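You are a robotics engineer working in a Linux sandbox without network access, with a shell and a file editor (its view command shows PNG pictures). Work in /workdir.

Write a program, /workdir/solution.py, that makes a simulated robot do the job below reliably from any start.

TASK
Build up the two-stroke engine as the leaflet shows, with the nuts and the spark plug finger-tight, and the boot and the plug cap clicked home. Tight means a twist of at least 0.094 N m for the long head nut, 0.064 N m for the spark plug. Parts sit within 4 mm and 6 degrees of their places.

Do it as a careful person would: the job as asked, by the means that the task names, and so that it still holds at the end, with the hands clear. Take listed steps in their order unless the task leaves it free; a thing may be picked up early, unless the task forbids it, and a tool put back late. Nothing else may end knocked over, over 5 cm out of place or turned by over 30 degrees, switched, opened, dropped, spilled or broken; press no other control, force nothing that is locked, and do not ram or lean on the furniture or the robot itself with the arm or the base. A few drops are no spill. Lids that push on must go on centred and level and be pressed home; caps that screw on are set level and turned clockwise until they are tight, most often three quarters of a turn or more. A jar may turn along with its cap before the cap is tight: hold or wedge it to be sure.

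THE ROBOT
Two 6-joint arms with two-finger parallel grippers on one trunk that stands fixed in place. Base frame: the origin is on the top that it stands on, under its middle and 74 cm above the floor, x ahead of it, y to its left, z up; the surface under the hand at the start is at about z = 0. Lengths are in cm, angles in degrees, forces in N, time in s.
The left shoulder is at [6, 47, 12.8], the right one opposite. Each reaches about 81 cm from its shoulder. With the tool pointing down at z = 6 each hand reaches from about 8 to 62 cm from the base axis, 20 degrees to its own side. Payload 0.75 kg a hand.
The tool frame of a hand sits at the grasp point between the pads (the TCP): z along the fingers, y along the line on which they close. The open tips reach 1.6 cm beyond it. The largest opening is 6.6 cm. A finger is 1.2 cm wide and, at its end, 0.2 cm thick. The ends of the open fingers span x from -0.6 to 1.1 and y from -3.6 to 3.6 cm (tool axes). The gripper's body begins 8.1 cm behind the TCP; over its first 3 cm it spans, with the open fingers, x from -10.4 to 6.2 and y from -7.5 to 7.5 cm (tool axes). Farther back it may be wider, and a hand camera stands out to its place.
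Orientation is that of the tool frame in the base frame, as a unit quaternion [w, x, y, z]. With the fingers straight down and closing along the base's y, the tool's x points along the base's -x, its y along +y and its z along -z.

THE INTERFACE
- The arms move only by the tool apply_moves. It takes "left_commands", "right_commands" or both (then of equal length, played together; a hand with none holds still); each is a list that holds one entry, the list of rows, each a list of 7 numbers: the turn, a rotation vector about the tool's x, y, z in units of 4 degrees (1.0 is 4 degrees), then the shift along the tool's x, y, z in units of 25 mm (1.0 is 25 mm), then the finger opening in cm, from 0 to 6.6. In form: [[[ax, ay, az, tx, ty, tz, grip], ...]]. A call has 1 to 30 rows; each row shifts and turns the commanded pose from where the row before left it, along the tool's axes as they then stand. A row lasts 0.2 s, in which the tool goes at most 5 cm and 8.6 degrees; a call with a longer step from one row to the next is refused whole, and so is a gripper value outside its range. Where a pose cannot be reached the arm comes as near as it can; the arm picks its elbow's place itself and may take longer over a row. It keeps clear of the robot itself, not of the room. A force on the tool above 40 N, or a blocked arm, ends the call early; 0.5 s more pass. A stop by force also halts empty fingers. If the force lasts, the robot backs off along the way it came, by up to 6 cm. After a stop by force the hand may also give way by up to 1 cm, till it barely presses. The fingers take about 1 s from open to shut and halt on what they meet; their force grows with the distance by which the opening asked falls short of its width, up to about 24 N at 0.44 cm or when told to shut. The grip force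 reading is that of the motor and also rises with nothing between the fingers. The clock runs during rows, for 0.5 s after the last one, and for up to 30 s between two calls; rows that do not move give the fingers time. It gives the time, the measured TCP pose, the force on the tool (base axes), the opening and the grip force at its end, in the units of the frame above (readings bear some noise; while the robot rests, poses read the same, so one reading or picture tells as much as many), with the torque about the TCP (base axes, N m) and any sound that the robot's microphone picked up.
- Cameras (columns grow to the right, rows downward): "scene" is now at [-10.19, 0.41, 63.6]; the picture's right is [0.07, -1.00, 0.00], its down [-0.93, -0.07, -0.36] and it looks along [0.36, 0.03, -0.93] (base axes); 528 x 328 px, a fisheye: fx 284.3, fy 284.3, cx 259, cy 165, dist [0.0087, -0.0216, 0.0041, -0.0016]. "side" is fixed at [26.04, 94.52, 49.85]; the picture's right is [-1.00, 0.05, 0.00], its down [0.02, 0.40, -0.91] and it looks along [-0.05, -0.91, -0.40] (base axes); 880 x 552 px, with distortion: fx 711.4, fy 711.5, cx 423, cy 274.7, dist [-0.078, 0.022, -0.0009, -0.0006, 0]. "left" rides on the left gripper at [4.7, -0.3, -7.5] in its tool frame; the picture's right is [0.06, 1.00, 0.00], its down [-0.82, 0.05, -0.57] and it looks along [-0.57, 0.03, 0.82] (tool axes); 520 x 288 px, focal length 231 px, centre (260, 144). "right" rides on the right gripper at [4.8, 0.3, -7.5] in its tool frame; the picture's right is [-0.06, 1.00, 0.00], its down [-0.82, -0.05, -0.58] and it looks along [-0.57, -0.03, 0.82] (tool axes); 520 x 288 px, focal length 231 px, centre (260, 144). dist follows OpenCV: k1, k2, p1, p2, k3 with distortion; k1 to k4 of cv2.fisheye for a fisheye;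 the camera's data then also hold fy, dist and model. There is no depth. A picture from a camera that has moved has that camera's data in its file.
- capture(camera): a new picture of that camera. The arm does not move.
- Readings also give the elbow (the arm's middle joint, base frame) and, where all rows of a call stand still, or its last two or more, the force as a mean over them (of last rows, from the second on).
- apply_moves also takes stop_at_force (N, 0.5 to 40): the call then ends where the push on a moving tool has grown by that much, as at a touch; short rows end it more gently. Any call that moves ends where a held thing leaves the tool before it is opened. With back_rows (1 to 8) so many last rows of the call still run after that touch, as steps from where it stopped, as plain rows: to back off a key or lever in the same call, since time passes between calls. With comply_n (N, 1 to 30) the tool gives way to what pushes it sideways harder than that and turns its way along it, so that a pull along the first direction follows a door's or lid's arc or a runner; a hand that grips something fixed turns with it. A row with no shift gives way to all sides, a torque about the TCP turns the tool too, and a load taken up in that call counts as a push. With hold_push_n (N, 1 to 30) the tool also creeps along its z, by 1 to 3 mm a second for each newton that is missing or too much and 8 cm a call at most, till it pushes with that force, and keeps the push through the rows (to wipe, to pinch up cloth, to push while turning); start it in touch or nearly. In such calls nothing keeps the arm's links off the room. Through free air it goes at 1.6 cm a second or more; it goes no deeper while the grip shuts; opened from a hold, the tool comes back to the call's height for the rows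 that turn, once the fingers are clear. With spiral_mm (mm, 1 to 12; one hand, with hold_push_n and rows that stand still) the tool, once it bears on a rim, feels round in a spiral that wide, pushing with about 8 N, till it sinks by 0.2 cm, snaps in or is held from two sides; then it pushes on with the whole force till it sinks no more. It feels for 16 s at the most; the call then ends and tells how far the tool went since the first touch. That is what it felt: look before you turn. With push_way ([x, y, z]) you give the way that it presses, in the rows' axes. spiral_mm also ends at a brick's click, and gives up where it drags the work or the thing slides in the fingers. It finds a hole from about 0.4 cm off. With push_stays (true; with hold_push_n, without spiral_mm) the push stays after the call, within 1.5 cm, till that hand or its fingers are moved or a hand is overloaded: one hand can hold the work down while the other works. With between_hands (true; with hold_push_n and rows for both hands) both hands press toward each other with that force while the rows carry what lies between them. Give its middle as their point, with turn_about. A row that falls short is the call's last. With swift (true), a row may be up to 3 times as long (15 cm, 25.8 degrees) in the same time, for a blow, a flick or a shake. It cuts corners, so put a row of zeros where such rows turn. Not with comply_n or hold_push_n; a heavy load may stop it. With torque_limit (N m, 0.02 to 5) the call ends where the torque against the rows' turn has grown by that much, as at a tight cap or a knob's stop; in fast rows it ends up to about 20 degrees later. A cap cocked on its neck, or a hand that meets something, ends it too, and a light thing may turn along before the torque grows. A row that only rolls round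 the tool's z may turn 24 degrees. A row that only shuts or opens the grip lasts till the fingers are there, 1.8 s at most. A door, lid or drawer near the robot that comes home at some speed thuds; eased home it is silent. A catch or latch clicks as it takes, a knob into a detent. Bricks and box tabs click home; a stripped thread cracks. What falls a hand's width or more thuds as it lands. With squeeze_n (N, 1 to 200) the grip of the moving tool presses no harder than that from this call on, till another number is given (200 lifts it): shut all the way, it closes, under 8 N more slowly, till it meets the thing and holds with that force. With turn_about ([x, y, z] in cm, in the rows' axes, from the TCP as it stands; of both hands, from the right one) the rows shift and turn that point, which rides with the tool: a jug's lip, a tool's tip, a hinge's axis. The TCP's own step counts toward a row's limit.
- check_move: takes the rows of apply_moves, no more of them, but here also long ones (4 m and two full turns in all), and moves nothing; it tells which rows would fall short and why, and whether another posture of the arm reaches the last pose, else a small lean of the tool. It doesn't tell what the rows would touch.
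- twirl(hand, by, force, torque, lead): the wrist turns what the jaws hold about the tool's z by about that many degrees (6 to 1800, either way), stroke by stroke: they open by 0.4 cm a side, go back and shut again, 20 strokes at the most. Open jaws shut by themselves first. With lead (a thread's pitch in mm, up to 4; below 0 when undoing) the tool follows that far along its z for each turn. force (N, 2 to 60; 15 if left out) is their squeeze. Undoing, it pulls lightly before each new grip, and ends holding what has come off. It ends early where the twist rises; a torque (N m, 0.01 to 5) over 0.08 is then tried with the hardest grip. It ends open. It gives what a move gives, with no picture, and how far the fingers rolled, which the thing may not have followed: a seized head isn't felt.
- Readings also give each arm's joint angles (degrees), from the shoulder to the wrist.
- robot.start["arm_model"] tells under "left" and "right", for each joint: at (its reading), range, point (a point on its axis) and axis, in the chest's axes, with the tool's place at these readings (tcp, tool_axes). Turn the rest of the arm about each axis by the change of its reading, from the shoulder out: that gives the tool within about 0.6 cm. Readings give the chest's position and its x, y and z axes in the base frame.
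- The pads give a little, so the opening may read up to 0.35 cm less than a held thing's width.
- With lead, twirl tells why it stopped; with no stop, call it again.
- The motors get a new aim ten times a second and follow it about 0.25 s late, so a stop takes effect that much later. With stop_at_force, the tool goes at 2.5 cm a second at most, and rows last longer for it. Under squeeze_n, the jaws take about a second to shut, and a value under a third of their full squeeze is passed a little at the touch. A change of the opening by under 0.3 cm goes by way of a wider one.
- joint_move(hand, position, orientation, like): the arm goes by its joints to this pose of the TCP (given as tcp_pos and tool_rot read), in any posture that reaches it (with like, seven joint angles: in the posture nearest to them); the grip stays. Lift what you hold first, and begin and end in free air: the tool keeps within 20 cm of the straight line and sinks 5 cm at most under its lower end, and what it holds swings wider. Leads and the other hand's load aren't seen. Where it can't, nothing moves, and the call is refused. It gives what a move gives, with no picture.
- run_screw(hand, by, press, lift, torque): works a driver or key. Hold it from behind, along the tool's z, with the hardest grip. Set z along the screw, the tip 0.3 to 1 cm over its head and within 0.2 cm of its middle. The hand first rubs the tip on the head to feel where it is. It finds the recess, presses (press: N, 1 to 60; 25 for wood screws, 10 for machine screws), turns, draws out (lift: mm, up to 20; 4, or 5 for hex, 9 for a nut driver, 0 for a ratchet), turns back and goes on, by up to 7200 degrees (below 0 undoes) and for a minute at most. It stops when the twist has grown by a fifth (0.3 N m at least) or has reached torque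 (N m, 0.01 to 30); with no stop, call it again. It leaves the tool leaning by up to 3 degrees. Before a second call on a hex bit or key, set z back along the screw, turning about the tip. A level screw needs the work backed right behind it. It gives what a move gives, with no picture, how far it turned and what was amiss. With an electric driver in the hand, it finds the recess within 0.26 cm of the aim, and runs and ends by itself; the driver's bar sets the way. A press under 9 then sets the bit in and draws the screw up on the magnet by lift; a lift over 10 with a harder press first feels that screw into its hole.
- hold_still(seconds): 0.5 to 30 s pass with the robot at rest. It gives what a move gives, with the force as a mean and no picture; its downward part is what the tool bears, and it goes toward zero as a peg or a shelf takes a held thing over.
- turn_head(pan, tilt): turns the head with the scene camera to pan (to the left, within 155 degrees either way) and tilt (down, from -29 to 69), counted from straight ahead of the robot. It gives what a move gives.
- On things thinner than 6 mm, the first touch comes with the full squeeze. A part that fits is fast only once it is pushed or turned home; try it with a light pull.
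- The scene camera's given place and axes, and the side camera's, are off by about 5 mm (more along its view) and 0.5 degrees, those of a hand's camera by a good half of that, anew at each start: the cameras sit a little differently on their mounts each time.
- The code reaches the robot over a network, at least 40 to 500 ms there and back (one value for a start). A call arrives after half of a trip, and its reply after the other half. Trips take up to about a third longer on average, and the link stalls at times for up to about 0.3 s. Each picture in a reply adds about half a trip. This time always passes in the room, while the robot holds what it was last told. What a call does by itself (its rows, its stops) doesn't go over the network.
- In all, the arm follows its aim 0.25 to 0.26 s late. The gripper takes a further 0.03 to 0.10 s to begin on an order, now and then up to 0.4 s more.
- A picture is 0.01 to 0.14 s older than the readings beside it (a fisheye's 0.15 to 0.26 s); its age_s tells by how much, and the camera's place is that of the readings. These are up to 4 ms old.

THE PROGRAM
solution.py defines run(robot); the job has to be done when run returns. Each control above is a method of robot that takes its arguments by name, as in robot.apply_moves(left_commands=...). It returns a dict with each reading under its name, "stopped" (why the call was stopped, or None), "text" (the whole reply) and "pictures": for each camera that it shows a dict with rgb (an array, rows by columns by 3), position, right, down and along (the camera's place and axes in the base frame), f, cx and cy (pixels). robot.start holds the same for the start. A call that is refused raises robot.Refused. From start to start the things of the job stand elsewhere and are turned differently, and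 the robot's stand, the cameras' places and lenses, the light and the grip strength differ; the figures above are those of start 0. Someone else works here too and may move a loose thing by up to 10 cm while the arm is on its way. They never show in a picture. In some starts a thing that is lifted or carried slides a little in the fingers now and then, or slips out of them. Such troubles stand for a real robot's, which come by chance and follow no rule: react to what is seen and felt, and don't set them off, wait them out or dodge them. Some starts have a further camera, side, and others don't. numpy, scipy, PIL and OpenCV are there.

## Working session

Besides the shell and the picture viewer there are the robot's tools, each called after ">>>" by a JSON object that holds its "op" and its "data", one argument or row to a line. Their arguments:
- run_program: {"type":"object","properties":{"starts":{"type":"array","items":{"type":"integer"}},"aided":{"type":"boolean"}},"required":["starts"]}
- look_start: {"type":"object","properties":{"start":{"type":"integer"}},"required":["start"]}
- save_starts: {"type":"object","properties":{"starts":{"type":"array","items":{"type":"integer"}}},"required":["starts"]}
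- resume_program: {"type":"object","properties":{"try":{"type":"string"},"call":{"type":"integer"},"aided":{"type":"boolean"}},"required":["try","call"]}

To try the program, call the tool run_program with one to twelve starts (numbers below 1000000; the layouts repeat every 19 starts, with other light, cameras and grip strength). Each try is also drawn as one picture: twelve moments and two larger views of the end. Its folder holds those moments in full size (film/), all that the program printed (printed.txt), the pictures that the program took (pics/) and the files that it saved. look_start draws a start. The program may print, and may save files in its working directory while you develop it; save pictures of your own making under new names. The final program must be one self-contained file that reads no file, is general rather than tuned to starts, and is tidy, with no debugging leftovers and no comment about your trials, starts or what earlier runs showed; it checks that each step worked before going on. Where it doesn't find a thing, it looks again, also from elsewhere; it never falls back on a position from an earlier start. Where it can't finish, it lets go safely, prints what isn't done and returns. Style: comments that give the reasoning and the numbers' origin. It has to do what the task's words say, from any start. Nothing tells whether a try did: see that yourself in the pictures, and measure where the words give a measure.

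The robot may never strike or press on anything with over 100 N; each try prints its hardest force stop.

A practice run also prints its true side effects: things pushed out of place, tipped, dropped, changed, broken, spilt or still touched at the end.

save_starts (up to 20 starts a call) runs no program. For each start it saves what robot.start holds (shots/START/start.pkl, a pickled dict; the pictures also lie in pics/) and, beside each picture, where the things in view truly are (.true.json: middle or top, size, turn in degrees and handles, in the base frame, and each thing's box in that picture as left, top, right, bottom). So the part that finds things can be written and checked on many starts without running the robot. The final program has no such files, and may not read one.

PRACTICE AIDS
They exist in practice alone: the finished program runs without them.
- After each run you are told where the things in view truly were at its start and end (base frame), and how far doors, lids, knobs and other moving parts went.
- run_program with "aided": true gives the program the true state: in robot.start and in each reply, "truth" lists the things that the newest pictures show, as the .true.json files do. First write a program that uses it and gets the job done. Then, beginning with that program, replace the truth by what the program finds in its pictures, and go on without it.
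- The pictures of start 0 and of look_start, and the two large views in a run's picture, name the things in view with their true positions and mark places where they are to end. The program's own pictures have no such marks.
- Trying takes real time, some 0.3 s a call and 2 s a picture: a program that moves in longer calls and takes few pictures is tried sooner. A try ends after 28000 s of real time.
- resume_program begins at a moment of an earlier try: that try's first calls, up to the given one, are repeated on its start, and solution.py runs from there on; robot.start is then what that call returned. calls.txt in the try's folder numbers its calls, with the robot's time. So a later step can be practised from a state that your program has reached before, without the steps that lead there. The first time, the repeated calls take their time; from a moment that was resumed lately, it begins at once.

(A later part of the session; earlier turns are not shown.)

```bash
cd /workdir; cat src/j_mating.py src/k_run.py src/d_belief.py
```

```text
# ======================================================================================
# Building a part in. The holes leave under a millimetre of play, about as much as the hand
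# misses by, so a part is offered gently, and offered again if it does not go in.
# ======================================================================================

FIRST_TURN = 40    # degrees that a thread is started by before the hand lets go


class Mating:
    """Brings a held part onto its seat. seat() gives that pose, which gets better with each look."""

    def __init__(self, scene, part, seat, move):
        self.scene, self.part, self.arm, self.kind = scene, part, part.hand, KINDS[part.name]
        self.seat, self.turn, self.opening = seat, inv(seat()) @ move.goal, move.leave
        self.aside = np.zeros(6)
        self.tolerance = np.array([self.kind.play / 2] * 2 + [0.12, 0.8, 0.8, 0.5 if len(self.kind.turns) < 3 else 4])

    def tool(self, height):
        return nudged(raised(self.seat() @ self.turn, height), self.aside) @ inv(self.part.value)

    def height(self):
        return (self.part.T - self.seat())[2, 3]

    def aim(self, height, failures):
        """Hold the part just over height. After two failures the aim spirals out from the middle, and from
        the first on it goes to and fro along the line of sight, where the part's place is least sure."""
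        radius, sight = 0.035 * max(failures - 1, 0), unit(self.part.middle - self.arm.camera()[:3, 3])
        self.aside = radius * np.r_[turn(137.5 * failures * Z)[:, 0], 0, 0, 4 * (-1) ** failures]
        self.aside[:2] += 0.13 * (0, 1, -1, 2)[failures % 4] * sight[:2] * (self.part.shape.radius < 3.8)
        e=self.arm.settle(self.tool(height + 0.3), self.part.value[:3, 3], self.tolerance)
        say('  aim',failures,-e)

    def dip(self, height, push):
        """A short way down, by as few joints as will do."""
        self.arm.step(self.tool(height), self.part.value[:3, 3], self.tolerance * (1, 1, 2, 1.5, 1.5, 1.5), push=down(push))

    def lift_off(self, height, failures):
        self.arm.line(self.tool(height + 0.4), 0.5, push=down(0))
        if failures % 2 == 0 or self.kind.pitch:
            self.part.loosen(spread(0.03, 1))
            watch(self.scene, self.part)

    def lower(self):
        """Down to where the part is let go; wherever it is held up on the way, it is offered anew."""
        kind, level, held_up, failures = self.kind, self.kind.entry, True, 0
        while failures < 14:
            if held_up:
                self.aim(level, failures)
            # The arm presses with about 8 N for each cm that it falls short, so it goes in short stages.
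            bottom = max(level - (0.5 if held_up else 1.7), kind.let_go)
            for push in (0, min(2 + failures / 2, 8)):
                if held_up:
                    self.dip(bottom, push)
                else:
                    self.arm.line(self.tool(bottom), 0.5, push=down(push))
                say('  lower',round(bottom,2),push,offset(self.part.T,self.seat()@self.turn))
                if self.height() < bottom + 0.2:
                    break
            level, held_up = min(self.height(), kind.entry), self.height() >= bottom + 0.2
            # If it keeps stopping just short, that is the seat and the height is misjudged.
            if self.part.clicked or level < kind.let_go + min(0.2 + 0.1 * failures, 0.5, (kind.entry - kind.let_go) / 2.5):
                return
            if held_up:
                failures += 1
                self.lift_off(level, failures)
            else:
                self.aside = np.zeros(6)
        raise Trouble("it does not go on")

    def click(self):
        """Press ever harder till the click is heard; that takes 3 to 10 N."""
        for push in (4, 7, 10, 14, 18):
            if not self.part.clicked:
                self.arm.line(self.tool(min(self.height(), 0.1) - 0.3), 0.5, push=down(push))
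                say('  press',push,offset(self.part.T,self.seat()@self.turn),self.part.clicked)
        if not self.part.clicked:
            raise Trouble("it does not click home")

    def start_thread(self):
        """Set the part on, turn it a little, and try with a light pull whether the thread has caught."""
        arm, kind = self.arm, self.kind
        for failures in range(8):
            self.aim(kind.entry, failures)
            self.dip(kind.let_go - 0.15, 0)
            say('  set on',offset(self.part.T,self.seat()@self.turn))
            if self.height() < kind.let_go + 0.5:
                turns = np.linspace(0, FIRST_TURN, 9)[1:]
                arm.follow(arm.joints([screwed(arm.tool(), self.part.T[:3, 3], a) for a in turns]), push=down(4))
                before = self.height()
                arm.line(raised(arm.tool(), 0.5), 0.25, push=down(0))
                say('  pulled',round(before,2),round(self.height()-before,2))
                if self.height() < before + 0.22:
                    self.part.turned = FIRST_TURN
                    return
            self.lift_off(kind.entry, failures)
        raise Trouble("its thread does not catch")

    def run(self):
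        scene, part, kind = self.scene, self.part, self.kind
        scene.go(self.arm, self.tool(kind.entry + 1.5), 3)
        score = watch(scene, part)
        self.arm.line(self.tool(kind.entry + 0.5), 0.5)
        part.loosen(spread(0.02, 0.3))
        if max(score, watch(scene, part)) < 0.25:
            raise Trouble("how it lies in the fingers cannot be made out")
        if kind.pitch:
            self.start_thread()
            T = raised(spun(self.seat(), bearing((inv(self.seat()) @ part.T)[:, 0])), kind.let_go)
        else:
            self.lower()
            T = self.seat() @ self.turn
        if kind.clicks:
            self.click()
        part.built_in = True
        let_go(scene, part, T, spread(0.06, 0.5, 0.05, 1), self.opening)


def check_seated(scene, arm, part, seat):
    """See that a part sits at its seat, within three quarters of the task's 4 mm and 6 degrees."""
    kind = KINDS[part.name]
    view = make_out(scene, arm, part, spread(0.15, 3, 0.4, 15 if kind.pitch else 2), 0.3)
    gap, tilt = (part.T - seat())[:3, 3], angle(part.T[:3, 2], seat()[:3, 2])
    say('  seated',gap,round(tilt,1),tru(part))
    if "gasket" in part.name and (arm or view):
        return    # it was let go on the studs; if it hangs on them, the next part takes it down
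    if view is None and not (part.clicked or part.turned):
        scene.things.remove(part)
        raise Trouble("it is not at its seat")
    sits = length(gap[:2]) < 0.3 and abs(gap[2] - kind.let_go * bool(kind.pitch)) < 0.3 and tilt < 4.5
    if not (part.clicked or part.turned or sits and not kind.clicks):
        part.built_in = False
        raise Trouble("it does not sit right")


def plan_strokes(scene, part):
    """The arm and lean that can turn a part furthest at a stroke, and the directions of the jaws
    at that stroke's start and end."""
    (height, width, _), closings, best = KINDS[part.name].grips[0], np.arange(0, -360, -5), (0, None)

    def longest(fine, smooth):
        runs = [(next(n for n in range(73) if n == 72 or not fine[(i + n) % 72] or n and not smooth[(i + n) % 72]), i) for i in range(72)]
        return max(runs)

    def merit(count, lean):
        return (5 * count - 5) // 60 * 60 + 200 - 2.5 * abs(lean) + count / 10 + 20 * scene.mishaps * luck if count > 18 else 0
    rooms = [Room(scene, arm, [part], True) for arm in scene.arms]
    for lean, room in itertools.product((0, -8, 8, -15, 15, -22, 22, -30, 30, -40, 40), rooms):
        square, luck = pose(part.T[:3, 3]) @ grip_poses(height, closings, [lean]), scene.rng.random()
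        tools = room.arm.within_reach(square)
        q = room.arm.joints(tools)
        # The pads toe in by 6 degrees, so up to that much askew it is still their tips that pinch.
        fine = (leeway(q) > 1) & (length((tools - square)[:, :3, 2]) < np.radians(5.5))
        smooth = np.abs(q - np.roll(q, 1, 0)).max(1) < 25
        if merit(longest(fine, smooth)[0], lean) > best[0]:
            fine &= room.clearance(q, width + 1.4, enough=0.5) > 0.05
            count, i = longest(fine, smooth)
            if merit(count, lean) > best[0]:
                best = merit(count, lean), (room.arm, lean, closings[i], closings[i] - 5 * count + 5)
    if best[1] is None:
        raise Trouble("no arm can turn it")
    return best[1]


def screw_home(scene, part, seat):
    """Turn a nut or the plug clockwise, stroke by stroke, till it is tight. Most of the way goes quickly,
    in a grip so light that it would slip before it did harm; the end goes slowly, in the full grip."""
    kind = KINDS[part.name]
    (height, width, closings), needed = kind.grips[0], 360 * kind.let_go / kind.pitch
    arm, lean, first, last = plan_strokes(scene, part)
    same, pace = 5 if closings is ROUND else 60, 21 - 0.4 * abs(lean)    # degrees: between like grips; a row
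    say('screw',part.name,arm.side,lean,first,last)

    def tools(closings):
        over = kind.let_go * max(1 - part.turned / needed, 0)
        return arm.within_reach(pose(seat()[:3, 3] + over * Z) @ grip_poses(height, closings, [lean]))

    def stroke(start, end, step, grip, push, **options):
        """The first row only works the jaws."""
        path = arm.joints(tools(np.linspace(start, end, 2 + int(abs(end - start) / step))[1:]))
        ways, arm.grip = np.sign(np.diff(path, axis=0, prepend=[arm.q])), grip
        return arm.send([arm.aim] + [q + arm.lead(q, way, down(push)) for q, way in zip(path, ways)], swift=True, **options)
    at = first - (first - bearing(part.T[:, 0]) - 30) % same
    arm.grip = width + 1.4
    scene.go(arm, arm.within_reach(backed(tools([at])[0], 2.5)))
    scene.look(arm, {part: None})
    arm.line(raised(tools([at])[0], 0.2), 0.7)
    arm.settle(tools([at])[0], PINCH, np.array([0.08, 0.08, 0.15, 1, 1, 3]), 2)
    stops, free, most = 0, True, max(needed, part.turned) + 720
    while stops < 2:
        if part.turned > most:
            raise Trouble("it does not get tight")
        if at - last < 30:
            at, back = at + (first + 2 - at) // same * same, at
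            stroke(back, at, 1.2 * pace, width + 1.4, 0)
        # The twist rises by 0.015 N m a degree once the part is seated, and a stop comes 0.25 s late.
        # The second stop, at a crawl, makes sure of the first.
        quick = free and part.turned < needed - 200
        end, step = (at - (needed - 150 - part.turned), pace) if quick else (at - 30, 2) if stops else (last, 5)
        free = stroke(at, max(end, last), step, width - 0.3 if quick else 0, 3, torque_limit=1.4 * kind.tight)
        if not quick and arm.width < width - 0.4:
            part.turned = 0
            raise Trouble("the jaws find nothing to turn")
        moved = (at - bearing(arm.tool()[:, 1]) + 15) % 360 - 15
        at, part.turned, part.value = at - moved, part.turned + moved, spun(part.T, -moved)
        stops = 0 if free or quick else stops + 1
        say('  turn',quick,free,round(moved),round(part.turned),'w',arm.width,'T',np.array(arm.reply[arm.side+'_ft_torque']),tru(part))
    arm.follow([arm.q], push=down(0))
    arm.jaws(width + 1.4)
    draw_back(arm)
    part.reset(spun(seat(), bearing((inv(seat()) @ part.T)[:, 0])), spread(0.06, 0.5, 0.05, 8))
    # Tight after too few turns may mean a crossed thread, and then the part stands too high.
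    seen = make_out(scene, arm, part, spread(0.1, 2, 0.3, 15), 0.3 if part.turned < 0.75 * needed else -1)
    say('  tight',round(part.turned),(part.T-seat())[:3,3],tru(part))
    if part.turned < 0.75 * needed and (seen is None or (part.T - seat())[2, 3] > 0.3):
        raise Trouble("it is stuck before it is home")


# ======================================================================================
# The job, in the leaflet's order.
# ======================================================================================

STEPS = ([(name, (0, 0)) for name in ("reed block", "boot", "green gasket", "barrel", "copper gasket", "head")]
         + [(name, stud) for name in ("washer", "nut") for stud in STUDS] + [("spark plug", (0, 0)), ("plug cap", (0, 0))])


def recover(scene, part, seat):
    """After a mishap, find out whether the part is still held, and draw the working hand clear."""
    scene.mishaps += 1
    reply = scene.robot.hold_still(seconds=1)
    for arm in scene.arms:
        arm.note(reply)
        if arm.load and arm.width < 0.4:
            # What slips out over its seat has most likely slid down onto it.
            T, part.built_in = part.T, over_seat(part, seat())
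            arm.load = part.hand = None
            part.reset(spun(seat(), bearing(T[:, 0])) if part.built_in else T, spread(0.1, 1, 0.1, 3))
            if not part.built_in:
                scene.things.remove(part)
        if arm.load and part.clicked:
            part.built_in = True
            let_go(scene, part, spun(seat(), bearing(part.T[:, 0])), spread(0.06, 0.5, 0.05, 1), arm.width + 1)
        elif arm.load:
            way_out = (seat() - part.T)[2, 3] + KINDS[part.name].entry + 1.5 if over_seat(part, seat()) else 6 - part.middle[2]
            arm.line(raised(arm.tool(), max(way_out, 0)), 0.5, push=down(0))
        elif not scene.parked(arm):
            arm.jaws(max(arm.width + 1.2, arm.grip))
            if Room(scene, arm).clearance(arm.q[None], arm.grip)[0] < 1.5:
                draw_back(arm)


def build_in(scene, name, stud):
    """One step of the leaflet, tried up to eight times."""
    kind, part, scene.mishaps = KINDS[name], None, 0
    base = next(t for t in scene.things if t.name == kind.on)

    def seat():
        # Nothing on the engine is tilted, so only the place is taken from the part below.
        return pose(place(base.T, np.add(kind.seat, (*stud, 0))), scene.crankcase.T[:3, :3])
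    for attempt in range(8):
        try:
            if part not in scene.things:
                if not loose_parts(scene, name):
                    seek(scene, name, part and part.middle)
                part = loose_parts(scene, name)[0]
            arm = None
            if not part.built_in:
                # A fresh grip often helps, but flat parts are hard to get off the table again.
                move = fetch(scene, part, seat(), attempt % 2 == 0 and attempt > 0 and part.shape.high[2] > 1)
                arm = move.arm
                Mating(scene, part, seat, move).run()
            check_seated(scene, arm, part, seat)
            if kind.pitch:
                screw_home(scene, part, seat)
            return
        except Exception as trouble:    # also a refused call or a fit that breaks down: another try may do
            print(f"{name}: {trouble}")
            mishap(trouble)
            with contextlib.suppress(Trouble, scene.robot.Refused):
                recover(scene, part, seat)
    raise Trouble(f"the {name} could not be built in")


def clear_away(scene):
    """Set down whatever is still held, and take the hands out of the way."""
    for arm in sorted(scene.arms, key=scene.parked):
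        with contextlib.suppress(Trouble, scene.robot.Refused):
            if arm.load:
                set_down(scene, arm.load, plan_move(scene, arm.load, scene.crankcase.T, regrip=True))
            scene.park(arm)


def run(robot):
    scene, steps = Scene(robot), list(STEPS)
    try:
        take_stock(scene)
        while steps:
            build_in(scene, *steps[0])
            del steps[0]
        print("The engine is built up.")
    except (Trouble, robot.Refused) as trouble:
        print(f"Stopped, because {trouble}. Not built in: {', '.join(name for name, _ in steps)}.")
    if scene.crankcase:
        clear_away(scene)


# ======================================================================================
# What is known: one Kalman filter over the things' poses and the arms' and cameras' errors.
# ======================================================================================

def spread(shift, tilt, rise=None, yaw=None):
    """The covariance of a nudge from its deviations; those along and about z may differ."""
    return np.diag([shift, shift, shift if rise is None else rise, tilt, tilt, tilt if yaw is None else yaw]) ** 2.0


def pivoted(covariance, lever):
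    """The same doubt, with the turns about the point that lies lever away from the origin."""
    A = np.eye(6)
    A[:3, 3:] = np.radians(np.cross(np.eye(3), lever))
    return A @ covariance @ A.T


class Unknown:
    """A pose, or six joint angles, with its six rows in the filter."""

    def __init__(self, belief, value, covariance):
        self.belief, self.rows = belief, np.arange(6) + len(belief.covariance)
        belief.covariance = np.pad(belief.covariance, (0, 6))
        belief.unknowns.append(self)
        self.reset(value, covariance)

    @property
    def covariance(self):
        return self.belief.covariance[np.ix_(self.rows, self.rows)]

    def reset(self, value, covariance):
        self.value = value
        self.loosen(covariance, keep=0)

    def loosen(self, covariance, keep=1.0):
        """Add doubt, after scaling the old error by keep."""
        self.belief.covariance[self.rows] *= keep
        self.belief.covariance[:, self.rows] *= keep
        self.belief.covariance[np.ix_(self.rows, self.rows)] += covariance

    def shifted(self, d):
        return self.value + d if self.value.ndim == 1 else nudged(self.value, d)


class Belief:
    def __init__(self):
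        self.unknowns, self.covariance = [], np.zeros((0, 0))

    def linear(self, chain, unknowns):
        """The pose chain(), its change with the unknowns that it depends on, and its covariance."""
        T, J = chain(), np.zeros((6, len(self.covariance)))
        for unknown in unknowns:
            value = unknown.value
            for row, d in zip(unknown.rows, 1e-4 * np.eye(6)):
                unknown.value = unknown.shifted(d)
                J[:, row] = slight(chain(), T) / 1e-4
                unknown.value = value
        return T, J, J @ self.covariance @ J.T

    def learn(self, chain, unknowns, d, H):
        """Take in a fit which found chain() to be nudged by d, with the information H in all."""
        T0, J, covariance = self.linear(chain, unknowns)
        gained, values = H - np.linalg.inv(covariance), [u.value for u in self.unknowns]
        change, reached = np.zeros(len(self.covariance)), np.zeros(6)
        # The first errors are some degrees, too much for one linear step.
        for _ in range(1 + 2 * (np.abs(d).max() > 0.3)):
            if change.any():
                T, J, covariance = self.linear(chain, unknowns)
                reached = offset(T, T0)
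            gain = self.covariance @ J.T @ np.linalg.inv(np.eye(6) + gained @ covariance)
            change = gain @ (H @ d - gained @ (reached - J @ change))
            for unknown, value in zip(self.unknowns, values):
                unknown.value = value
                unknown.value = unknown.shifted(change[unknown.rows])
        self.covariance = self.covariance - gain @ gained @ J @ self.covariance
        self.covariance = (self.covariance + self.covariance.T) / 2


class Thing(Unknown):
    """A thing with its pose: in the base frame, or in the tool's frame while a hand holds it."""

    def __init__(self, belief, name, shape, T, covariance):
        super().__init__(belief, T, covariance)
        self.name, self.shape, self.weight = name, shape, WEIGHTS.get(name, 0.1)
        self.hand, self.built_in, self.clicked = None, False, False
        self.turned = 0           # degrees that it has been screwed in
        self.made_sure = False    # whether it has just been seen from close by

    @property
    def T(self):
        return self.hand.tool() @ self.value if self.hand else self.value

    @property
    def middle(self):
        return place(self.T, self.shape.middle)
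```

```bash
cd /workdir; cat src/a_geometry.py src/b_vision.py
```

```text
import contextlib
import functools
import itertools
import re
from collections import Counter
from dataclasses import dataclass

import cv2
import numpy as np
from scipy.spatial import ConvexHull, cKDTree
from scipy.spatial.transform import Rotation


class Trouble(Exception):
    """A step did not work."""


# ======================================================================================
# Poses. A pose is a 4 x 4 matrix; lengths are in cm and angles in degrees throughout.
# ======================================================================================

X, Y, Z = np.eye(3)


def length(v):
    return np.sqrt(np.einsum("...i,...i", v, v))


def unit(v):
    return v / np.maximum(length(v), 1e-12)[..., None]


def turn(rotvec):
    """The rotation matrix of a rotation vector in degrees."""
    return cv2.Rodrigues(np.radians(np.asarray(rotvec, float)))[0]


def rotvec(R):
    return np.degrees(Rotation.from_matrix(R[:3, :3]).as_rotvec())


def pose(p=(0, 0, 0), R=None):
    T = np.eye(4)
    T[:3, 3] = p
    if R is not None:
        T[:3, :3] = R
    return T


def inv(T):
    return pose(-T[:3, :3].T @ T[:3, 3], T[:3, :3].T)


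def place(T, points):
    return np.asarray(points, float) @ T[:3, :3].T + T[:3, 3]


def nudged(T, d):
    """T shifted by d[:3] and turned about its own origin by d[3:], both in the outer axes."""
    return pose(T[:3, 3] + d[:3], turn(d[3:]) @ T[:3, :3])


def raised(T, height):
    return pose(height * Z) @ T


def spun(T, degrees):
    """T turned about its own z."""
    return T @ pose(R=turn(degrees * Z))


def bearing(v):
    """The direction of a vector seen from above, counter-clockwise from x."""
    return np.degrees(np.arctan2(v[1], v[0]))


def offset(T, T0):
    """The d for which nudged(T0, d) is T."""
    return np.r_[T[:3, 3] - T0[:3, 3], rotvec(T[:3, :3] @ T0[:3, :3].T)]


def angle(a, b):
    return np.degrees(np.arccos(np.clip(unit(a) @ unit(b), -1, 1)))


def swing(a, b):
    """The shortest rotation that takes the direction a to b."""
    return turn(unit(np.cross(a, b) + 1e-9 * X) * angle(a, b))


# ======================================================================================
# Shapes. Every thing is a set of convex solids, some with bores along the thing's z.
# ======================================================================================

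def thinned(points, spacing):
    """The first of the points in each cube of that size."""
    return points[np.sort(np.unique(np.floor(points / spacing), axis=0, return_index=True)[1])]


def through_box(low, high, eye, rays):
    """The numbers of the rays whose lines pass through a box."""
    inverse_rays = 1 / (np.ascontiguousarray(rays.T) + 1e-12)
    a, b = (low - eye)[:, None] * inverse_rays, (high - eye)[:, None] * inverse_rays
    return np.nonzero(np.minimum(a, b).max(0) <= np.maximum(a, b).min(0))[0]


class Solid:
    """The convex hull of some points. bores are (x, y, radius); paint names the colour."""

    def __init__(self, points, paint, bores=(), edged=True):
        self.hull = hull = ConvexHull(points)
        self.points = np.asarray(points, float)[hull.vertices]
        self.paint, self.bores, self.edged = paint, bores, edged
        self.planes = np.unique(hull.equations.round(5), axis=0)
        self.low, self.high = self.points.min(0), self.points.max(0)

    def edges(self, step):
        """Rows of point, direction, the two faces' normals and length along every edge."""
        hull, rows = self.hull, []
        for i, j in itertools.product(range(len(hull.simplices)), range(3)):
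            other = hull.neighbors[i, j]
            n1, n2 = hull.equations[i, :3], hull.equations[other, :3]
            if other < i or n1 @ n2 > 0.9999:
                continue
            a, b = hull.points[np.delete(hull.simplices[i], j)]
            count = int(np.ceil(length(b - a) / step))
            rows += [[*(a + (b - a) * (k + 0.5) / count), *unit(b - a), *n1, *n2, length(b - a) / count] for k in range(count)]
        for x, y, r in self.bores:
            count = max(16, int(2 * np.pi * r / step))
            for (z, n), a in itertools.product(((self.low[2], -1), (self.high[2], 1)),
                                               np.arange(count) * 2 * np.pi / count):
                c, s = np.cos(a), np.sin(a)
                rows.append([x + r * c, y + r * s, z, -s, c, 0, 0, 0, n, -c, -s, 0, 2 * np.pi * r / count])
        return np.array(rows)

    @functools.cache
    def skin(self, spacing):
        """Points all over the surface, at most about spacing apart, corners first."""
        points = [self.points]
        for corners in self.hull.points[self.hull.simplices]:
            a, b, c = corners[np.argsort(-length(corners[[1, 2, 0]] - corners[[2, 0, 1]]))]
            u, v = np.meshgrid(*(np.linspace(0, 1, 2 + int(2 * length(p - a) / spacing)) for p in (b, c)))
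            u, v = u[u + v < 1.001], v[u + v < 1.001]
            points.append(a + np.outer(u, b - a) + np.outer(v, c - a))
        return thinned(np.vstack(points), spacing)

    def entry(self, eye, rays):
        """How far along each ray, in units of its length, it enters the solid (inf: never)."""
        near, result = through_box(self.low, self.high, eye, rays), np.full(len(rays), np.inf)
        if not len(near):
            return result
        with np.errstate(divide="ignore", invalid="ignore"):
            slope = rays[near] @ self.planes[:, :3].T
            t = -(self.planes[:, :3] @ eye + self.planes[:, 3]) / slope
        enter = np.where(slope < 0, t, 0).max(1)
        leave = np.where(slope >= 0, t, np.inf).min(1)
        for x, y, r in self.bores:
            o, d = eye[:2] - (x, y), rays[near, :2]
            a, b = (d * d).sum(1) + 1e-12, d @ o
            root = np.sqrt(np.maximum(b * b - a * (o @ o - r * r), 0))
            enter = np.where((enter > (-b - root) / a) & (enter < (root - b) / a), (root - b) / a, enter)
        result[near] = np.where(enter < leave, enter, np.inf)
        return result


def ring(r, sides=24, x=0, y=0, phase=0):
    a = np.arange(sides) * 2 * np.pi / sides + np.radians(phase)
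    return np.c_[x + r * np.cos(a), y + r * np.sin(a)]


def prism(outline, z0, z1, paint, **more):
    return Solid([(x, y, z) for x, y in outline for z in (z0, z1)], paint, **more)


def box(x0, x1, y0, y1, z0, z1, paint, **more):
    return prism([(x0, y0), (x1, y0), (x1, y1), (x0, y1)], z0, z1, paint, **more)


def plate(width, length, corner, z0, z1, paint, **more):
    """A plate about the z axis, width along x and length along y, with round corners."""
    arc = ring(corner, 20)[:6] + (width / 2 - corner, length / 2 - corner)
    return prism([p * s for p in arc for s in ((1, 1), (1, -1), (-1, 1), (-1, -1))], z0, z1, paint, **more)


def lathe(profile, paint, at=(0, 0), sides=24, axis=2, phase=0, **more):
    """A turned solid from (radius, height) pairs; with axis 0 it lies along x, at (y, z)."""
    points = np.array([(x, y, h) for r, h in profile for x, y in ring(r, sides, *at, phase)])
    return Solid(points if axis == 2 else points[:, [2, 0, 1]], paint, **more)


def rod(r, h0, h1, paint, at=(0, 0), **more):
    return lathe([(r, h0), (r, h1)], paint, at, **more)


class Shape:
    """Solids in one frame, with their edges sampled every step cm."""

    def __init__(self, solids, step=0.25):
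        self.solids = solids
        parts = [s.edges(step) if s.edged else np.zeros((0, 13)) for s in solids]
        rows = np.vstack(parts)
        self.owner = np.repeat(np.arange(len(parts)), [len(p) for p in parts])
        self.edge, self.tangent, self.n1, self.n2 = (rows[:, i:i + 3] for i in (0, 3, 6, 9))
        self.length = rows[:, 12]
        # Faces that meet at over 37 degrees show a crease; flatter edges show only as an outline.
        self.crease = (self.n1 * self.n2).sum(1) < 0.8
        self.points = np.vstack([s.points for s in solids])
        self.low, self.high = self.points.min(0), self.points.max(0)
        self.middle, self.radius = (self.low + self.high) / 2, length(self.high - self.low) / 2

    @functools.cache
    def skin(self, spacing):
        return thinned(np.vstack([s.skin(spacing) for s in self.solids]), spacing)

    @functools.cache
    def faces(self):
        """For each face on which the shape can lie still: its outward normal, and by how many
        degrees the shape may be tipped before it falls over."""
        volumes = [s.hull.volume for s in self.solids]
        mass = np.average([(s.low + s.high) / 2 for s in self.solids], 0, volumes)
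        planes, faces = np.unique(ConvexHull(self.points).equations.round(4), axis=0), []
        for *normal, d in planes:
            height = -(mass @ normal + d)
            inward = -(planes[:, :3] @ (mass + height * np.array(normal)) + planes[:, 3])
            slant = length(np.cross(planes[:, :3], normal))
            tip = np.degrees(np.arctan2((inward[slant > 0.01] / slant[slant > 0.01]).min(), height))
            faces += [(unit(np.array(normal)), tip)] * bool(tip > 0)
        return sorted(faces, key=lambda face: -face[1])

    def tree(self):
        return cKDTree(self.skin(0.3))

    def holds(self, point):
        return any((s.planes[:, :3] @ point + s.planes[:, 3]).max() < 0.3 for s in self.solids)

    def facing(self, eye):
        """The numbers of the edge samples that can show from eye (in the shape's frame)."""
        a, b = ((eye - self.edge) * self.n1).sum(1) > 0, ((eye - self.edge) * self.n2).sum(1) > 0
        return np.nonzero((a != b) | (self.crease & a))[0]

    def entry(self, eye, rays):
        """The distance to the first solid on each ray, and that solid's number."""
        depth, which = np.full(len(rays), np.inf), np.zeros(len(rays), int)
        near = through_box(self.low, self.high, eye, rays)
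        if len(near):
            each = np.array([s.entry(eye, rays[near]) for s in self.solids])
            depth[near], which[near] = each.min(0), each.argmin(0)
        return depth, which


# ======================================================================================
# Fitting shapes to pictures by their edges.
# ======================================================================================

def sample(image, uv):
    """Bilinear values of a float32 image at uv (any leading shape); 0 outside it."""
    flat = uv.reshape(-1, 2).astype(np.float32)
    rows = -(-len(flat) // 1024)
    grid = np.resize(flat, (rows, 1024, 2))
    values = cv2.remap(image, grid, None, cv2.INTER_LINEAR)
    return values.reshape(rows * 1024, -1)[:len(flat)].reshape(*uv.shape[:-1], -1)


@functools.lru_cache(5)
def edge_maps(view):
    """A view's two gradients, and its grain by blur. They are big, so only the last few are kept."""
    # The root lifts the dark parts' edges; dividing by the mean takes out the exposure.
    tone = np.sqrt(view.rgb.astype(np.float32) + 6)
    smooth = cv2.GaussianBlur(tone * (10 / tone.mean()), (0, 0), 0.6)
    gx, gy = (cv2.Scharr(smooth, -1, *d, scale=1 / 32) for d in ((1, 0), (0, 1)))
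    # The grain is each pixel's edge direction as a doubled angle, of length 1 at a strong edge.
    # Summed along a model's edges it rewards agreement and comes to nothing on mere clutter.
    xx, xy, yy = (np.einsum("...i,...i", a, b) / 3 for a, b in ((gx, gx), (gx, gy), (gy, gy)))
    return gx, gy, {0: np.dstack([xx - yy, 2 * xy]) / (xx + yy + 0.25 ** 2)[..., None]}


class View:
    """One picture, with its lens and its camera's pose T."""

    def __init__(self, picture):
        self.rgb = picture["rgb"]
        self.size = np.array(self.rgb.shape[1::-1])
        self.f = np.array([picture["f"], picture.get("fy", picture["f"])])
        self.centre = np.array([picture["cx"], picture["cy"]]) - 0.5
        self.fisheye = picture["dist"] if picture.get("model") == "fisheye" else None
        u, _, vt = np.linalg.svd(np.array([picture["right"], picture["down"], picture["along"]]).T)
        self.T = pose(picture["position"], u @ vt)
        self.on_bench, self.fingers, self.scores = None, [], {}    # filled in when it is studied

    def pixels(self, x, y, z):
        if self.fisheye is None:
            scale = 1 / np.maximum(z, 0.01)
        else:
            r = np.hypot(x, y) + 1e-9
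            a = np.arctan2(r, z)
            scale = a * np.polyval([*self.fisheye[::-1], 1], a * a) / r
        return [c * scale * float(f) + float(centre) for c, f, centre in zip((x, y), self.f, self.centre)]

    def project(self, Q):
        """Pixels of points given in the camera's frame."""
        return np.stack(self.pixels(Q[..., 0], Q[..., 1], Q[..., 2]), -1)

    def rays(self, uv):
        """Unit rays through pixels, in the camera's frame."""
        n = (np.asarray(uv, float) - self.centre) / self.f
        if self.fisheye is not None:
            r = np.maximum(np.linalg.norm(n, axis=-1, keepdims=True), 1e-9)
            a = r
            for _ in range(5):
                a = r / np.polyval([*self.fisheye[::-1], 1], a * a)
            n = n / r * np.tan(np.minimum(a, 1.5))
        return unit(np.concatenate([n, np.ones_like(n[..., :1])], -1))

    def inside(self, uv, border=2):
        return ((uv > border) & (uv < self.size - 1 - border)).all(-1)

    def cover(self, shape, T):
        """The pixels that a shape covers, given its pose in the camera's frame."""
        mask = np.zeros(self.size[::-1], np.uint8)
        for solid in shape.solids:
            Q = place(T, solid.points)
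            if self.fisheye is not None or Q[:, 2].min() < 1:
                Q = place(T, solid.skin(1.5))
            if Q[:, 2].max() > 1:
                cv2.fillConvexPoly(mask, cv2.convexHull(np.int32(8 * self.project(Q[Q[:, 2] > 1]))), 1, shift=3)
        return mask

    def agreement(self, u, v, du, dv, blur=0):
        """How well the picture's edges at u, v run in the directions du, dv, from -1 to 1."""
        grain = edge_maps(self)[2]
        if blur not in grain:
            grain[blur] = cv2.GaussianBlur(grain[0], (0, 0), blur)
        e = cv2.remap(grain[blur], u.astype(np.float32), v.astype(np.float32), cv2.INTER_LINEAR)
        return (e[..., 0] * (dv * dv - du * du) - e[..., 1] * 2 * du * dv) / (du * du + dv * dv + 1e-9)

    def nearest_edges(self, uv, normal, reach):
        """Along each normal, the offset in pixels to the likeliest edge within reach, and its weight."""
        t = np.arange(-np.ceil(reach * 2 + 1), np.ceil(reach * 2 + 1) + 1) / 2
        at = uv[:, None] + normal[:, None] * t[:, None]
        gx, gy = (sample(gradient, at) for gradient in edge_maps(self)[:2])
        nx, ny = normal[:, None, :1], normal[:, None, 1:]
        across = np.sqrt(((gx * nx + gy * ny) ** 2).mean(2))
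        along = np.sqrt(((gy * nx - gx * ny) ** 2).mean(2))
        before, here, after = across[:, :-2], across[:, 1:-1], across[:, 2:]
        clean = np.maximum(here - 1.5 * along[:, 1:-1], 0)
        merit = (here > before) * (here >= after) * clean / (clean + 0.5) * np.exp(-(t[1:-1] / reach) ** 2)
        best = np.arange(len(uv)), merit.argmax(1)
        peak = 0.25 * (before - after)[best] / np.minimum((before + after - 2 * here)[best], -1e-6)
        weight = (merit[best] > 0) * clean[best] ** 2 / (clean[best] ** 2 + 0.2 ** 2)
        return t[1:-1][best[1]] + np.clip(peak, -0.5, 0.5), weight


class Outline:
    """The edges of a shape that show in a view, given its pose T and those of the things that
    may hide it (pairs of shape and pose), all in the camera's frame."""

    def __init__(self, view, shape, T, others=(), limit=1500):
        self.view = view
        eye = inv(T)[:3, 3]
        k = shape.facing(eye)
        k = k[shape.length[k] > 0]
        Q = place(T, shape.edge[k])
        k = k[(Q[:, 2] > 1) & view.inside(view.project(Q))]
        sparse = max(1, len(k) // (3 * limit))
        k = k[::sparse]
        # An edge counts as hidden by what lies over 0.6 mm in front of it.
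        rays = shape.edge[k] - eye
        k = k[shape.entry(eye, rays)[0] > 1 - 0.06 / length(rays)]
        for other, To in others:
            back = inv(To)
            rays = place(T, shape.edge[k]) @ back[:3, :3].T
            k = k[other.entry(back[:3, 3], rays)[0] > 1 - 0.15 / length(rays)]
        stride = 1 + len(k) // limit
        self.index = k = k[::stride]
        self.points, self.tangent = shape.edge[k], shape.tangent[k]
        # Each sample's weight is the number of pixels of edge that it stands for.
        self.weight = self.seen(T)[3] * shape.length[k] * stride * sparse

    def seen(self, T):
        """Points in the camera's frame, pixels, normals and pixels per cm."""
        Q = place(T, self.points)
        uv = self.view.project(Q)
        d = (self.view.project(Q + 0.01 * self.tangent @ T[:3, :3].T) - uv) / 0.01
        return Q, uv, unit(d[:, ::-1] * (1, -1)), length(d)

    def score(self, T, blur=0):
        """The share of the outline that the picture bears out at the pose or poses T."""
        if not len(self.points):
            return np.zeros(T.shape[:-2])
        rows = np.float32(T.reshape(-1, 4, 4).transpose(1, 0, 2)[:3])
        (u, v), (u1, v1) = (self.view.pixels(*(rows @ np.float32(np.vstack([p.T, np.ones(len(p))]))))
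                            for p in (self.points, self.points + 0.05 * self.tangent))
        shares = self.view.agreement(u, v, u1 - u, v1 - v, blur) @ self.weight / (self.weight.sum() + 10)
        return shares.reshape(T.shape[:-2])

    def misfit(self, T, reach):
        """Offsets to the picture's edges, their weights, and their change with a nudge of T."""
        if not len(self.points):
            return np.zeros(0), np.zeros(0), np.zeros((0, 6))
        Q, uv, normal, _ = self.seen(T)
        gap, weight = self.view.nearest_edges(uv, normal, reach)
        by_shift = np.stack([((self.view.project(Q + 1e-3 * a) - uv) * normal).sum(1) / 1e-3 for a in np.eye(3)], 1)
        by_turn = np.radians(np.cross(Q - T[:3, 3], by_shift))
        # Neighbouring pixels err together: 6 px of edge count as one measure, good to 0.5 px.
        return gap, weight * self.weight / (6 * 0.5 ** 2), np.hstack([by_shift, by_turn])


class Outlines:
    """The outlines of one shape in several views; here the poses are in the base frame."""

    def __init__(self, views, shape, T, others, limit):
        self.each = []
        for view in views:
            C = inv(view.T)
            self.each.append((C, Outline(view, shape, C @ T, view.fingers + [(s, C @ To) for s, To in others], limit)))
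        self.shares = np.sqrt([outline.weight.sum() + 1e-6 for _, outline in self.each])

    def score(self, T, blur=0):
        return np.average([outline.score(C @ T, blur) for C, outline in self.each], 0, self.shares)

    def misfit(self, T, reach):
        gaps, weights, changes = zip(*(outline.misfit(C @ T, reach) for C, outline in self.each))
        changes = [J @ np.kron(np.eye(2), C[:3, :3]) for J, (C, _) in zip(changes, self.each)]
        return np.concatenate(gaps), np.concatenate(weights), np.vstack(changes)


def refine(outline, T, d, information, reaches):
    """Robust least squares for the nudge d that lays T's outline on the picture's edges, when
    it is believed beforehand to be zero with that information. Returns d and its information."""
    for reach in reaches:
        gap, weight, J = outline.misfit(nudged(T, d), reach)
        step = np.zeros(6)
        for _ in range(4):
            w = weight / (1 + ((gap - J @ step) / (0.35 * reach)) ** 2) ** 2
            H = information + J.T @ (J * w[:, None])
            step = np.linalg.solve(H, J.T @ (w * gap) - information @ d)
        d = d + step
    return d, H


def slight(T, T0):
    """offset(T, T0) for poses that hardly differ."""
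    D = T[:3, :3] @ T0[:3, :3].T
    return np.r_[T[:3, 3] - T0[:3, 3], np.degrees([D[2, 1], D[0, 2], D[1, 0]])]


def many_nudged(T, d):
    out = np.tile(T, (len(d), 1, 1))
    out[:, :3, :3] = Rotation.from_rotvec(d[:, 3:], degrees=True).as_matrix() @ T[:3, :3]
    out[:, :3, 3] += d[:, :3]
    return out


def search(score, covariance, count=1200, keep=4, blurs=(3, 2, 1.2, 0.7)):
    """The best few of many random nudges, bred over rounds on ever sharper edge maps.
    score(nudges, blur) rates them; they are drawn from the given covariance."""
    rng = np.random.default_rng(0)
    root = np.linalg.cholesky(covariance + 1e-10 * np.eye(len(covariance)))
    z = 1.2 * rng.normal(size=(count, len(root)))
    z[0] = 0
    for i, blur in enumerate(blurs):
        merit = score(z @ root.T, blur)
        order = np.argsort(-merit * np.exp(-0.015 * (z * z).sum(1)))
        if i == len(blurs) - 1:
            return z[order[:keep]] @ root.T
        best = z[order[:count // 40]]
        z = np.vstack([best, np.repeat(best, 20, 0) + 0.45 * 0.55 ** i * rng.normal(size=(20 * len(best), len(root)))])
```

```bash
cd /workdir; cat dev/harness.py dev/mk.sh; cat dev/m.py; wc -l dev/mock.py dev/tp.py; cat dev/tp.py
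```

```text
# ---------------- development harness ----------------
import pickle, time, io, os
np.set_printoptions(suppress=True,linewidth=200,precision=2)
def _named():
    N={'CRANKCASE':CRANKCASE,'BENCH':BENCH,'LEAFLET':LEAFLET,'F-1':FINGERS[-1],'F1':FINGERS[1],'MAST':MAST,'HOLDERS':HOLDERS,'ARM_BASE':ARM_BASE,'STUB':STUB}; N.update(SHAPES)
    N.update({'class '+k:v for k,v in globals().items() if isinstance(v,type) and v.__module__==Scene.__module__ and k not in('Spy',)})
    N.update({'kind '+k:v for k,v in globals().get('KINDS',{}).items()})
    return N
def save(obj,f):
    ids={id(v):k for k,v in _named().items()}
    class P(pickle.Pickler):
        def persistent_id(s,o): return 'robot' if isinstance(o,Spy) else ids.get(id(o))
    with open(f,'wb') as h: P(h,2).dump(obj)
def load(f,robot=None):
    N=_named(); N['robot']=robot
    class U(pickle.Unpickler):
        def persistent_load(s,k): return N[k]
    return U(open(f,'rb')).load()
class TimeUp(BaseException): pass
REAL_LIMIT=125*60
class Spy:
    def __init__(s,r): s.r=r; s.start=r.start; s.Refused=r.Refused; s.n=0; s.clock=0; s.truth=None; s.t0=time.time(); s.log=open('replies.txt','w'); globals()['LOG']=open('log.txt','w')
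    def __getattr__(s,k):
        f=getattr(s.r,k)
        def g(**a):
            if time.time()-s.t0>REAL_LIMIT: raise TimeUp
            s.n+=1; r=f(**a); s.clock=r.get('clock',s.clock); s.truth=r.get('truth',s.truth); s.last=r
            if k!='capture':
                side=[h for h in('left','right') if h+'_commands' in a or a.get('hand')==h]
                lines=[l for l in r['text'].split('\n') if not l.startswith(('left_','right_','chest','head pan','clock','truth')) or any(l.startswith(h) for h in side)]
                s.log.write(f'{s.n} {k} t={s.clock} '+' | '.join(lines)[:900]+'\n'); s.log.flush()
                odd=[l for l in lines if l and not l.startswith(("left_","right_")) and "joints allow" not in l and "stops so far" not in l]
                if odd: say('   ',' | '.join(odd)[:260])
            return r
        return g
SPY=[None]; NPIC=[0]
def say(*a):
    if SPY[0]: LOG.write(' '.join([f'[{SPY[0].n} {SPY[0].clock:.0f}s]',*map(str,a)]).replace('  ',' ').replace('  ',' ')+'\n'); LOG.flush()
    else: print(*a)
def _vstate(v): return {k:x for k,x in v.__dict__.items() if k in('rgb','f','centre','fisheye','T','on_bench','fingers','scores')}
def _vset(v,d):
    T=d['T']; p=dict(rgb=d['rgb'],f=d['f'][0],fy=d['f'][1],cx=d['centre'][0]+.5,cy=d['centre'][1]+.5,position=T[:3,3],right=T[:3,0],down=T[:3,1],along=T[:3,2])
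    if d['fisheye'] is not None: p.update(model='fisheye',dist=d['fisheye'])
    v.__init__(p); v.__dict__.update(d)
View.__getstate__=_vstate; View.__setstate__=_vset
_study=Scene.study
def _study2(self,view,arm,*a,**k):
    if SPY[0] is None: return _study(self,view,arm,*a,**k)
    os.makedirs('dbg',exist_ok=True); n=SPY[0].n; lens=[x.lens for x in self.arms]
    for x in self.arms: x.lens=None
    save((self,arm,a,k,view),f'dbg/pre{n}.pkl')
    for x,l in zip(self.arms,lens): x.lens=l
    _study(self,view,arm,*a,**k)
    C=inv(view.T); save(dict(items=[(t.shape,C@t.T) for t in self.things]+view.fingers,scores={t.name:s for t,s in view.scores.items() if s},truth=SPY[0].truth),f'dbg/post{n}.pkl')
Scene.study=_study2
def checkpoint(obj,label): save(obj,f'ck_{label}.pkl'); say('checkpoint',label)
def true_of(name,near=None):
    T=[t for t in SPY[0].truth or [] if name in t['name']]
    if near is not None: T=sorted(T,key=lambda t:np.linalg.norm(np.array(t['centre'])-near))[:1]
    return [(t['centre'],t['yaw'],t['tilt']) for t in T]
NAMES={'green base gasket':'green gasket','copper head gasket':'copper gasket','finned cylinder barrel':'barrel','cylinder head':'head','thick head washer':'washer','reed valve block':'reed block','long head nut':'nut','spark plug':'spark plug','red plug cap':'plug cap','rubber inlet boot':'boot'}
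def tru(part,r=1.6):
    if SPY[0] is None: return ''
    return [(t['centre'],t['yaw'],t['tilt']) for t in SPY[0].truth or [] if NAMES.get(t['name'])==part.name and np.linalg.norm(t['centre']-part.middle)<r] or ''
def mishap(e):
    import traceback
    say('MISHAP',repr(e), traceback.format_exc() if not isinstance(e,Trouble) else [f.name for f in traceback.extract_tb(e.__traceback__)])
if '_run' not in globals() and 'run' in globals():
    _run=run; _build_in=build_in; _take_stock=take_stock
    def build_in(scene,name,stud):
        say('=====',name,stud,'real',round(time.time()-SPY[0].t0),mem()); _build_in(scene,name,stud); checkpoint(scene,f'{STEPS.index((name,stud))}')
    def take_stock(scene):
        _take_stock(scene); checkpoint(scene,'stock')
        for t in scene.things: say('stock',t.name,t.middle,round(angle(t.T[:3,2],Z)))
    def run(robot):
        robot=SPY[0]=Spy(robot)
        try: _run(robot)
        except TimeUp: print('TIME UP')
        import resource; print('calls',robot.n,'clock',robot.clock,'real',round(time.time()-robot.t0),'cpu',round(time.process_time()),'MB',resource.getrusage(0).ru_maxrss//1000)
def mem():
#!/bin/bash
# mk.sh experiment.py : development build
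cd /workdir; cat src/[a-z]_*.py dev/harness.py "$@" > solution.py; python -m py_compile solution.py && wc -l solution.py
# m.py layouts [seed] : run solution.py on the mock
import os,json,sys,traceback
os.environ['OMP_NUM_THREADS']=os.environ['OPENBLAS_NUM_THREADS']='1'
exec(compile(open('/workdir/solution.py').read(),'/workdir/solution.py','exec')); exec(compile(open('/workdir/dev/mock.py').read(),'mock','exec')); cv2.setNumThreads(1)
class Par: pass
for n in map(int,sys.argv[1].split(',')):
    os.system(f'rm -rf /workdir/runs/m_{n}'); os.makedirs(f'/workdir/runs/m_{n}'); os.chdir(f'/workdir/runs/m_{n}'); t0=time.time(); M=Mock(n,int(sys.argv[2]) if len(sys.argv)>2 else 0)
    if len(sys.argv)>3: exec(sys.argv[3])
    try: run(M)
    except Exception: traceback.print_exc()
    print(M.verdict(),f'real={time.time()-t0:.0f}',flush=True)
  197 dev/mock.py
   30 dev/tp.py
  227 total
# tp.py layouts [seed]: the planner alone, on true poses
import os,json,sys,traceback
os.environ['OMP_NUM_THREADS']=os.environ['OPENBLAS_NUM_THREADS']='1'
exec(compile(open('/workdir/solution.py').read(),'/workdir/solution.py','exec')); exec(compile(open('/workdir/dev/mock.py').read(),'mock','exec')); cv2.setNumThreads(1)
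class Par: pass
def true_scene(M):
    sc=Scene(M); sc.margin=1.5
    sc.bench=sc.add('bench',BENCH,M.E,spread(.01,.01)); sc.crankcase=sc.add('crankcase',CRANKCASE,M.E,spread(.01,.01)); sc.add('leaflet',LEAFLET,M.fixed[2].T,spread(.01,.01))
    for o in M.parts: sc.add(o.name,o.shape,o.T,spread(.01,.01))
    for arm in sc.arms: arm.errors.value=M.A[arm.side]['err']; arm.q=arm.joints(arm.parking)
    return sc
if __name__=='__main__':
  for n in map(int,sys.argv[1].split(',')):
    M=Mock(n,int(sys.argv[2]) if len(sys.argv)>2 else 0,render=False); sc=true_scene(M); out=[]; t0=time.time(); L=[]
    say=lambda *a:L.append(a)
    for name,stud in STEPS:
        kind=KINDS[name]; base=next(t for t in sc.things if t.name==kind.on); seat=pose(place(base.T,np.add(kind.seat,(*stud,0))),M.E[:3,:3]); part=loose_parts(sc,name)[0]
        for k in range(4):
            try: m=plan_move(sc,part,seat)
            except Exception as e: out.append(f'{name} at {part.middle} FAIL {e!r}'); break
            a=L[-1]
            if a[3][0]>8 or not m.final: out.append(f'{name} at {part.middle} tilt {angle(part.T[:3,2],Z):.0f} '+' '.join(map(str,[a[2],list(map(float,a[3])),*a[4:7],a[-1]])))
            part.value=m.goal
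            if m.final: break
        part.value=seat; part.built_in=True
        if kind.pitch:
            try: s=plan_strokes(sc,part); out+=[f'{name} {stud} strokes {s[0].side} {s[1]} {s[2]-s[3]}']*bool(s[2]-s[3]<300 or abs(s[1])>30)
            except Exception as e: out.append(f'{name} strokes FAIL {e!r}')
    print('layout',n,f'{time.time()-t0:.0f}s',*out,sep='\n   ',flush=True)
import resource; print('MB',resource.getrusage(0).ru_maxrss//1000)
```

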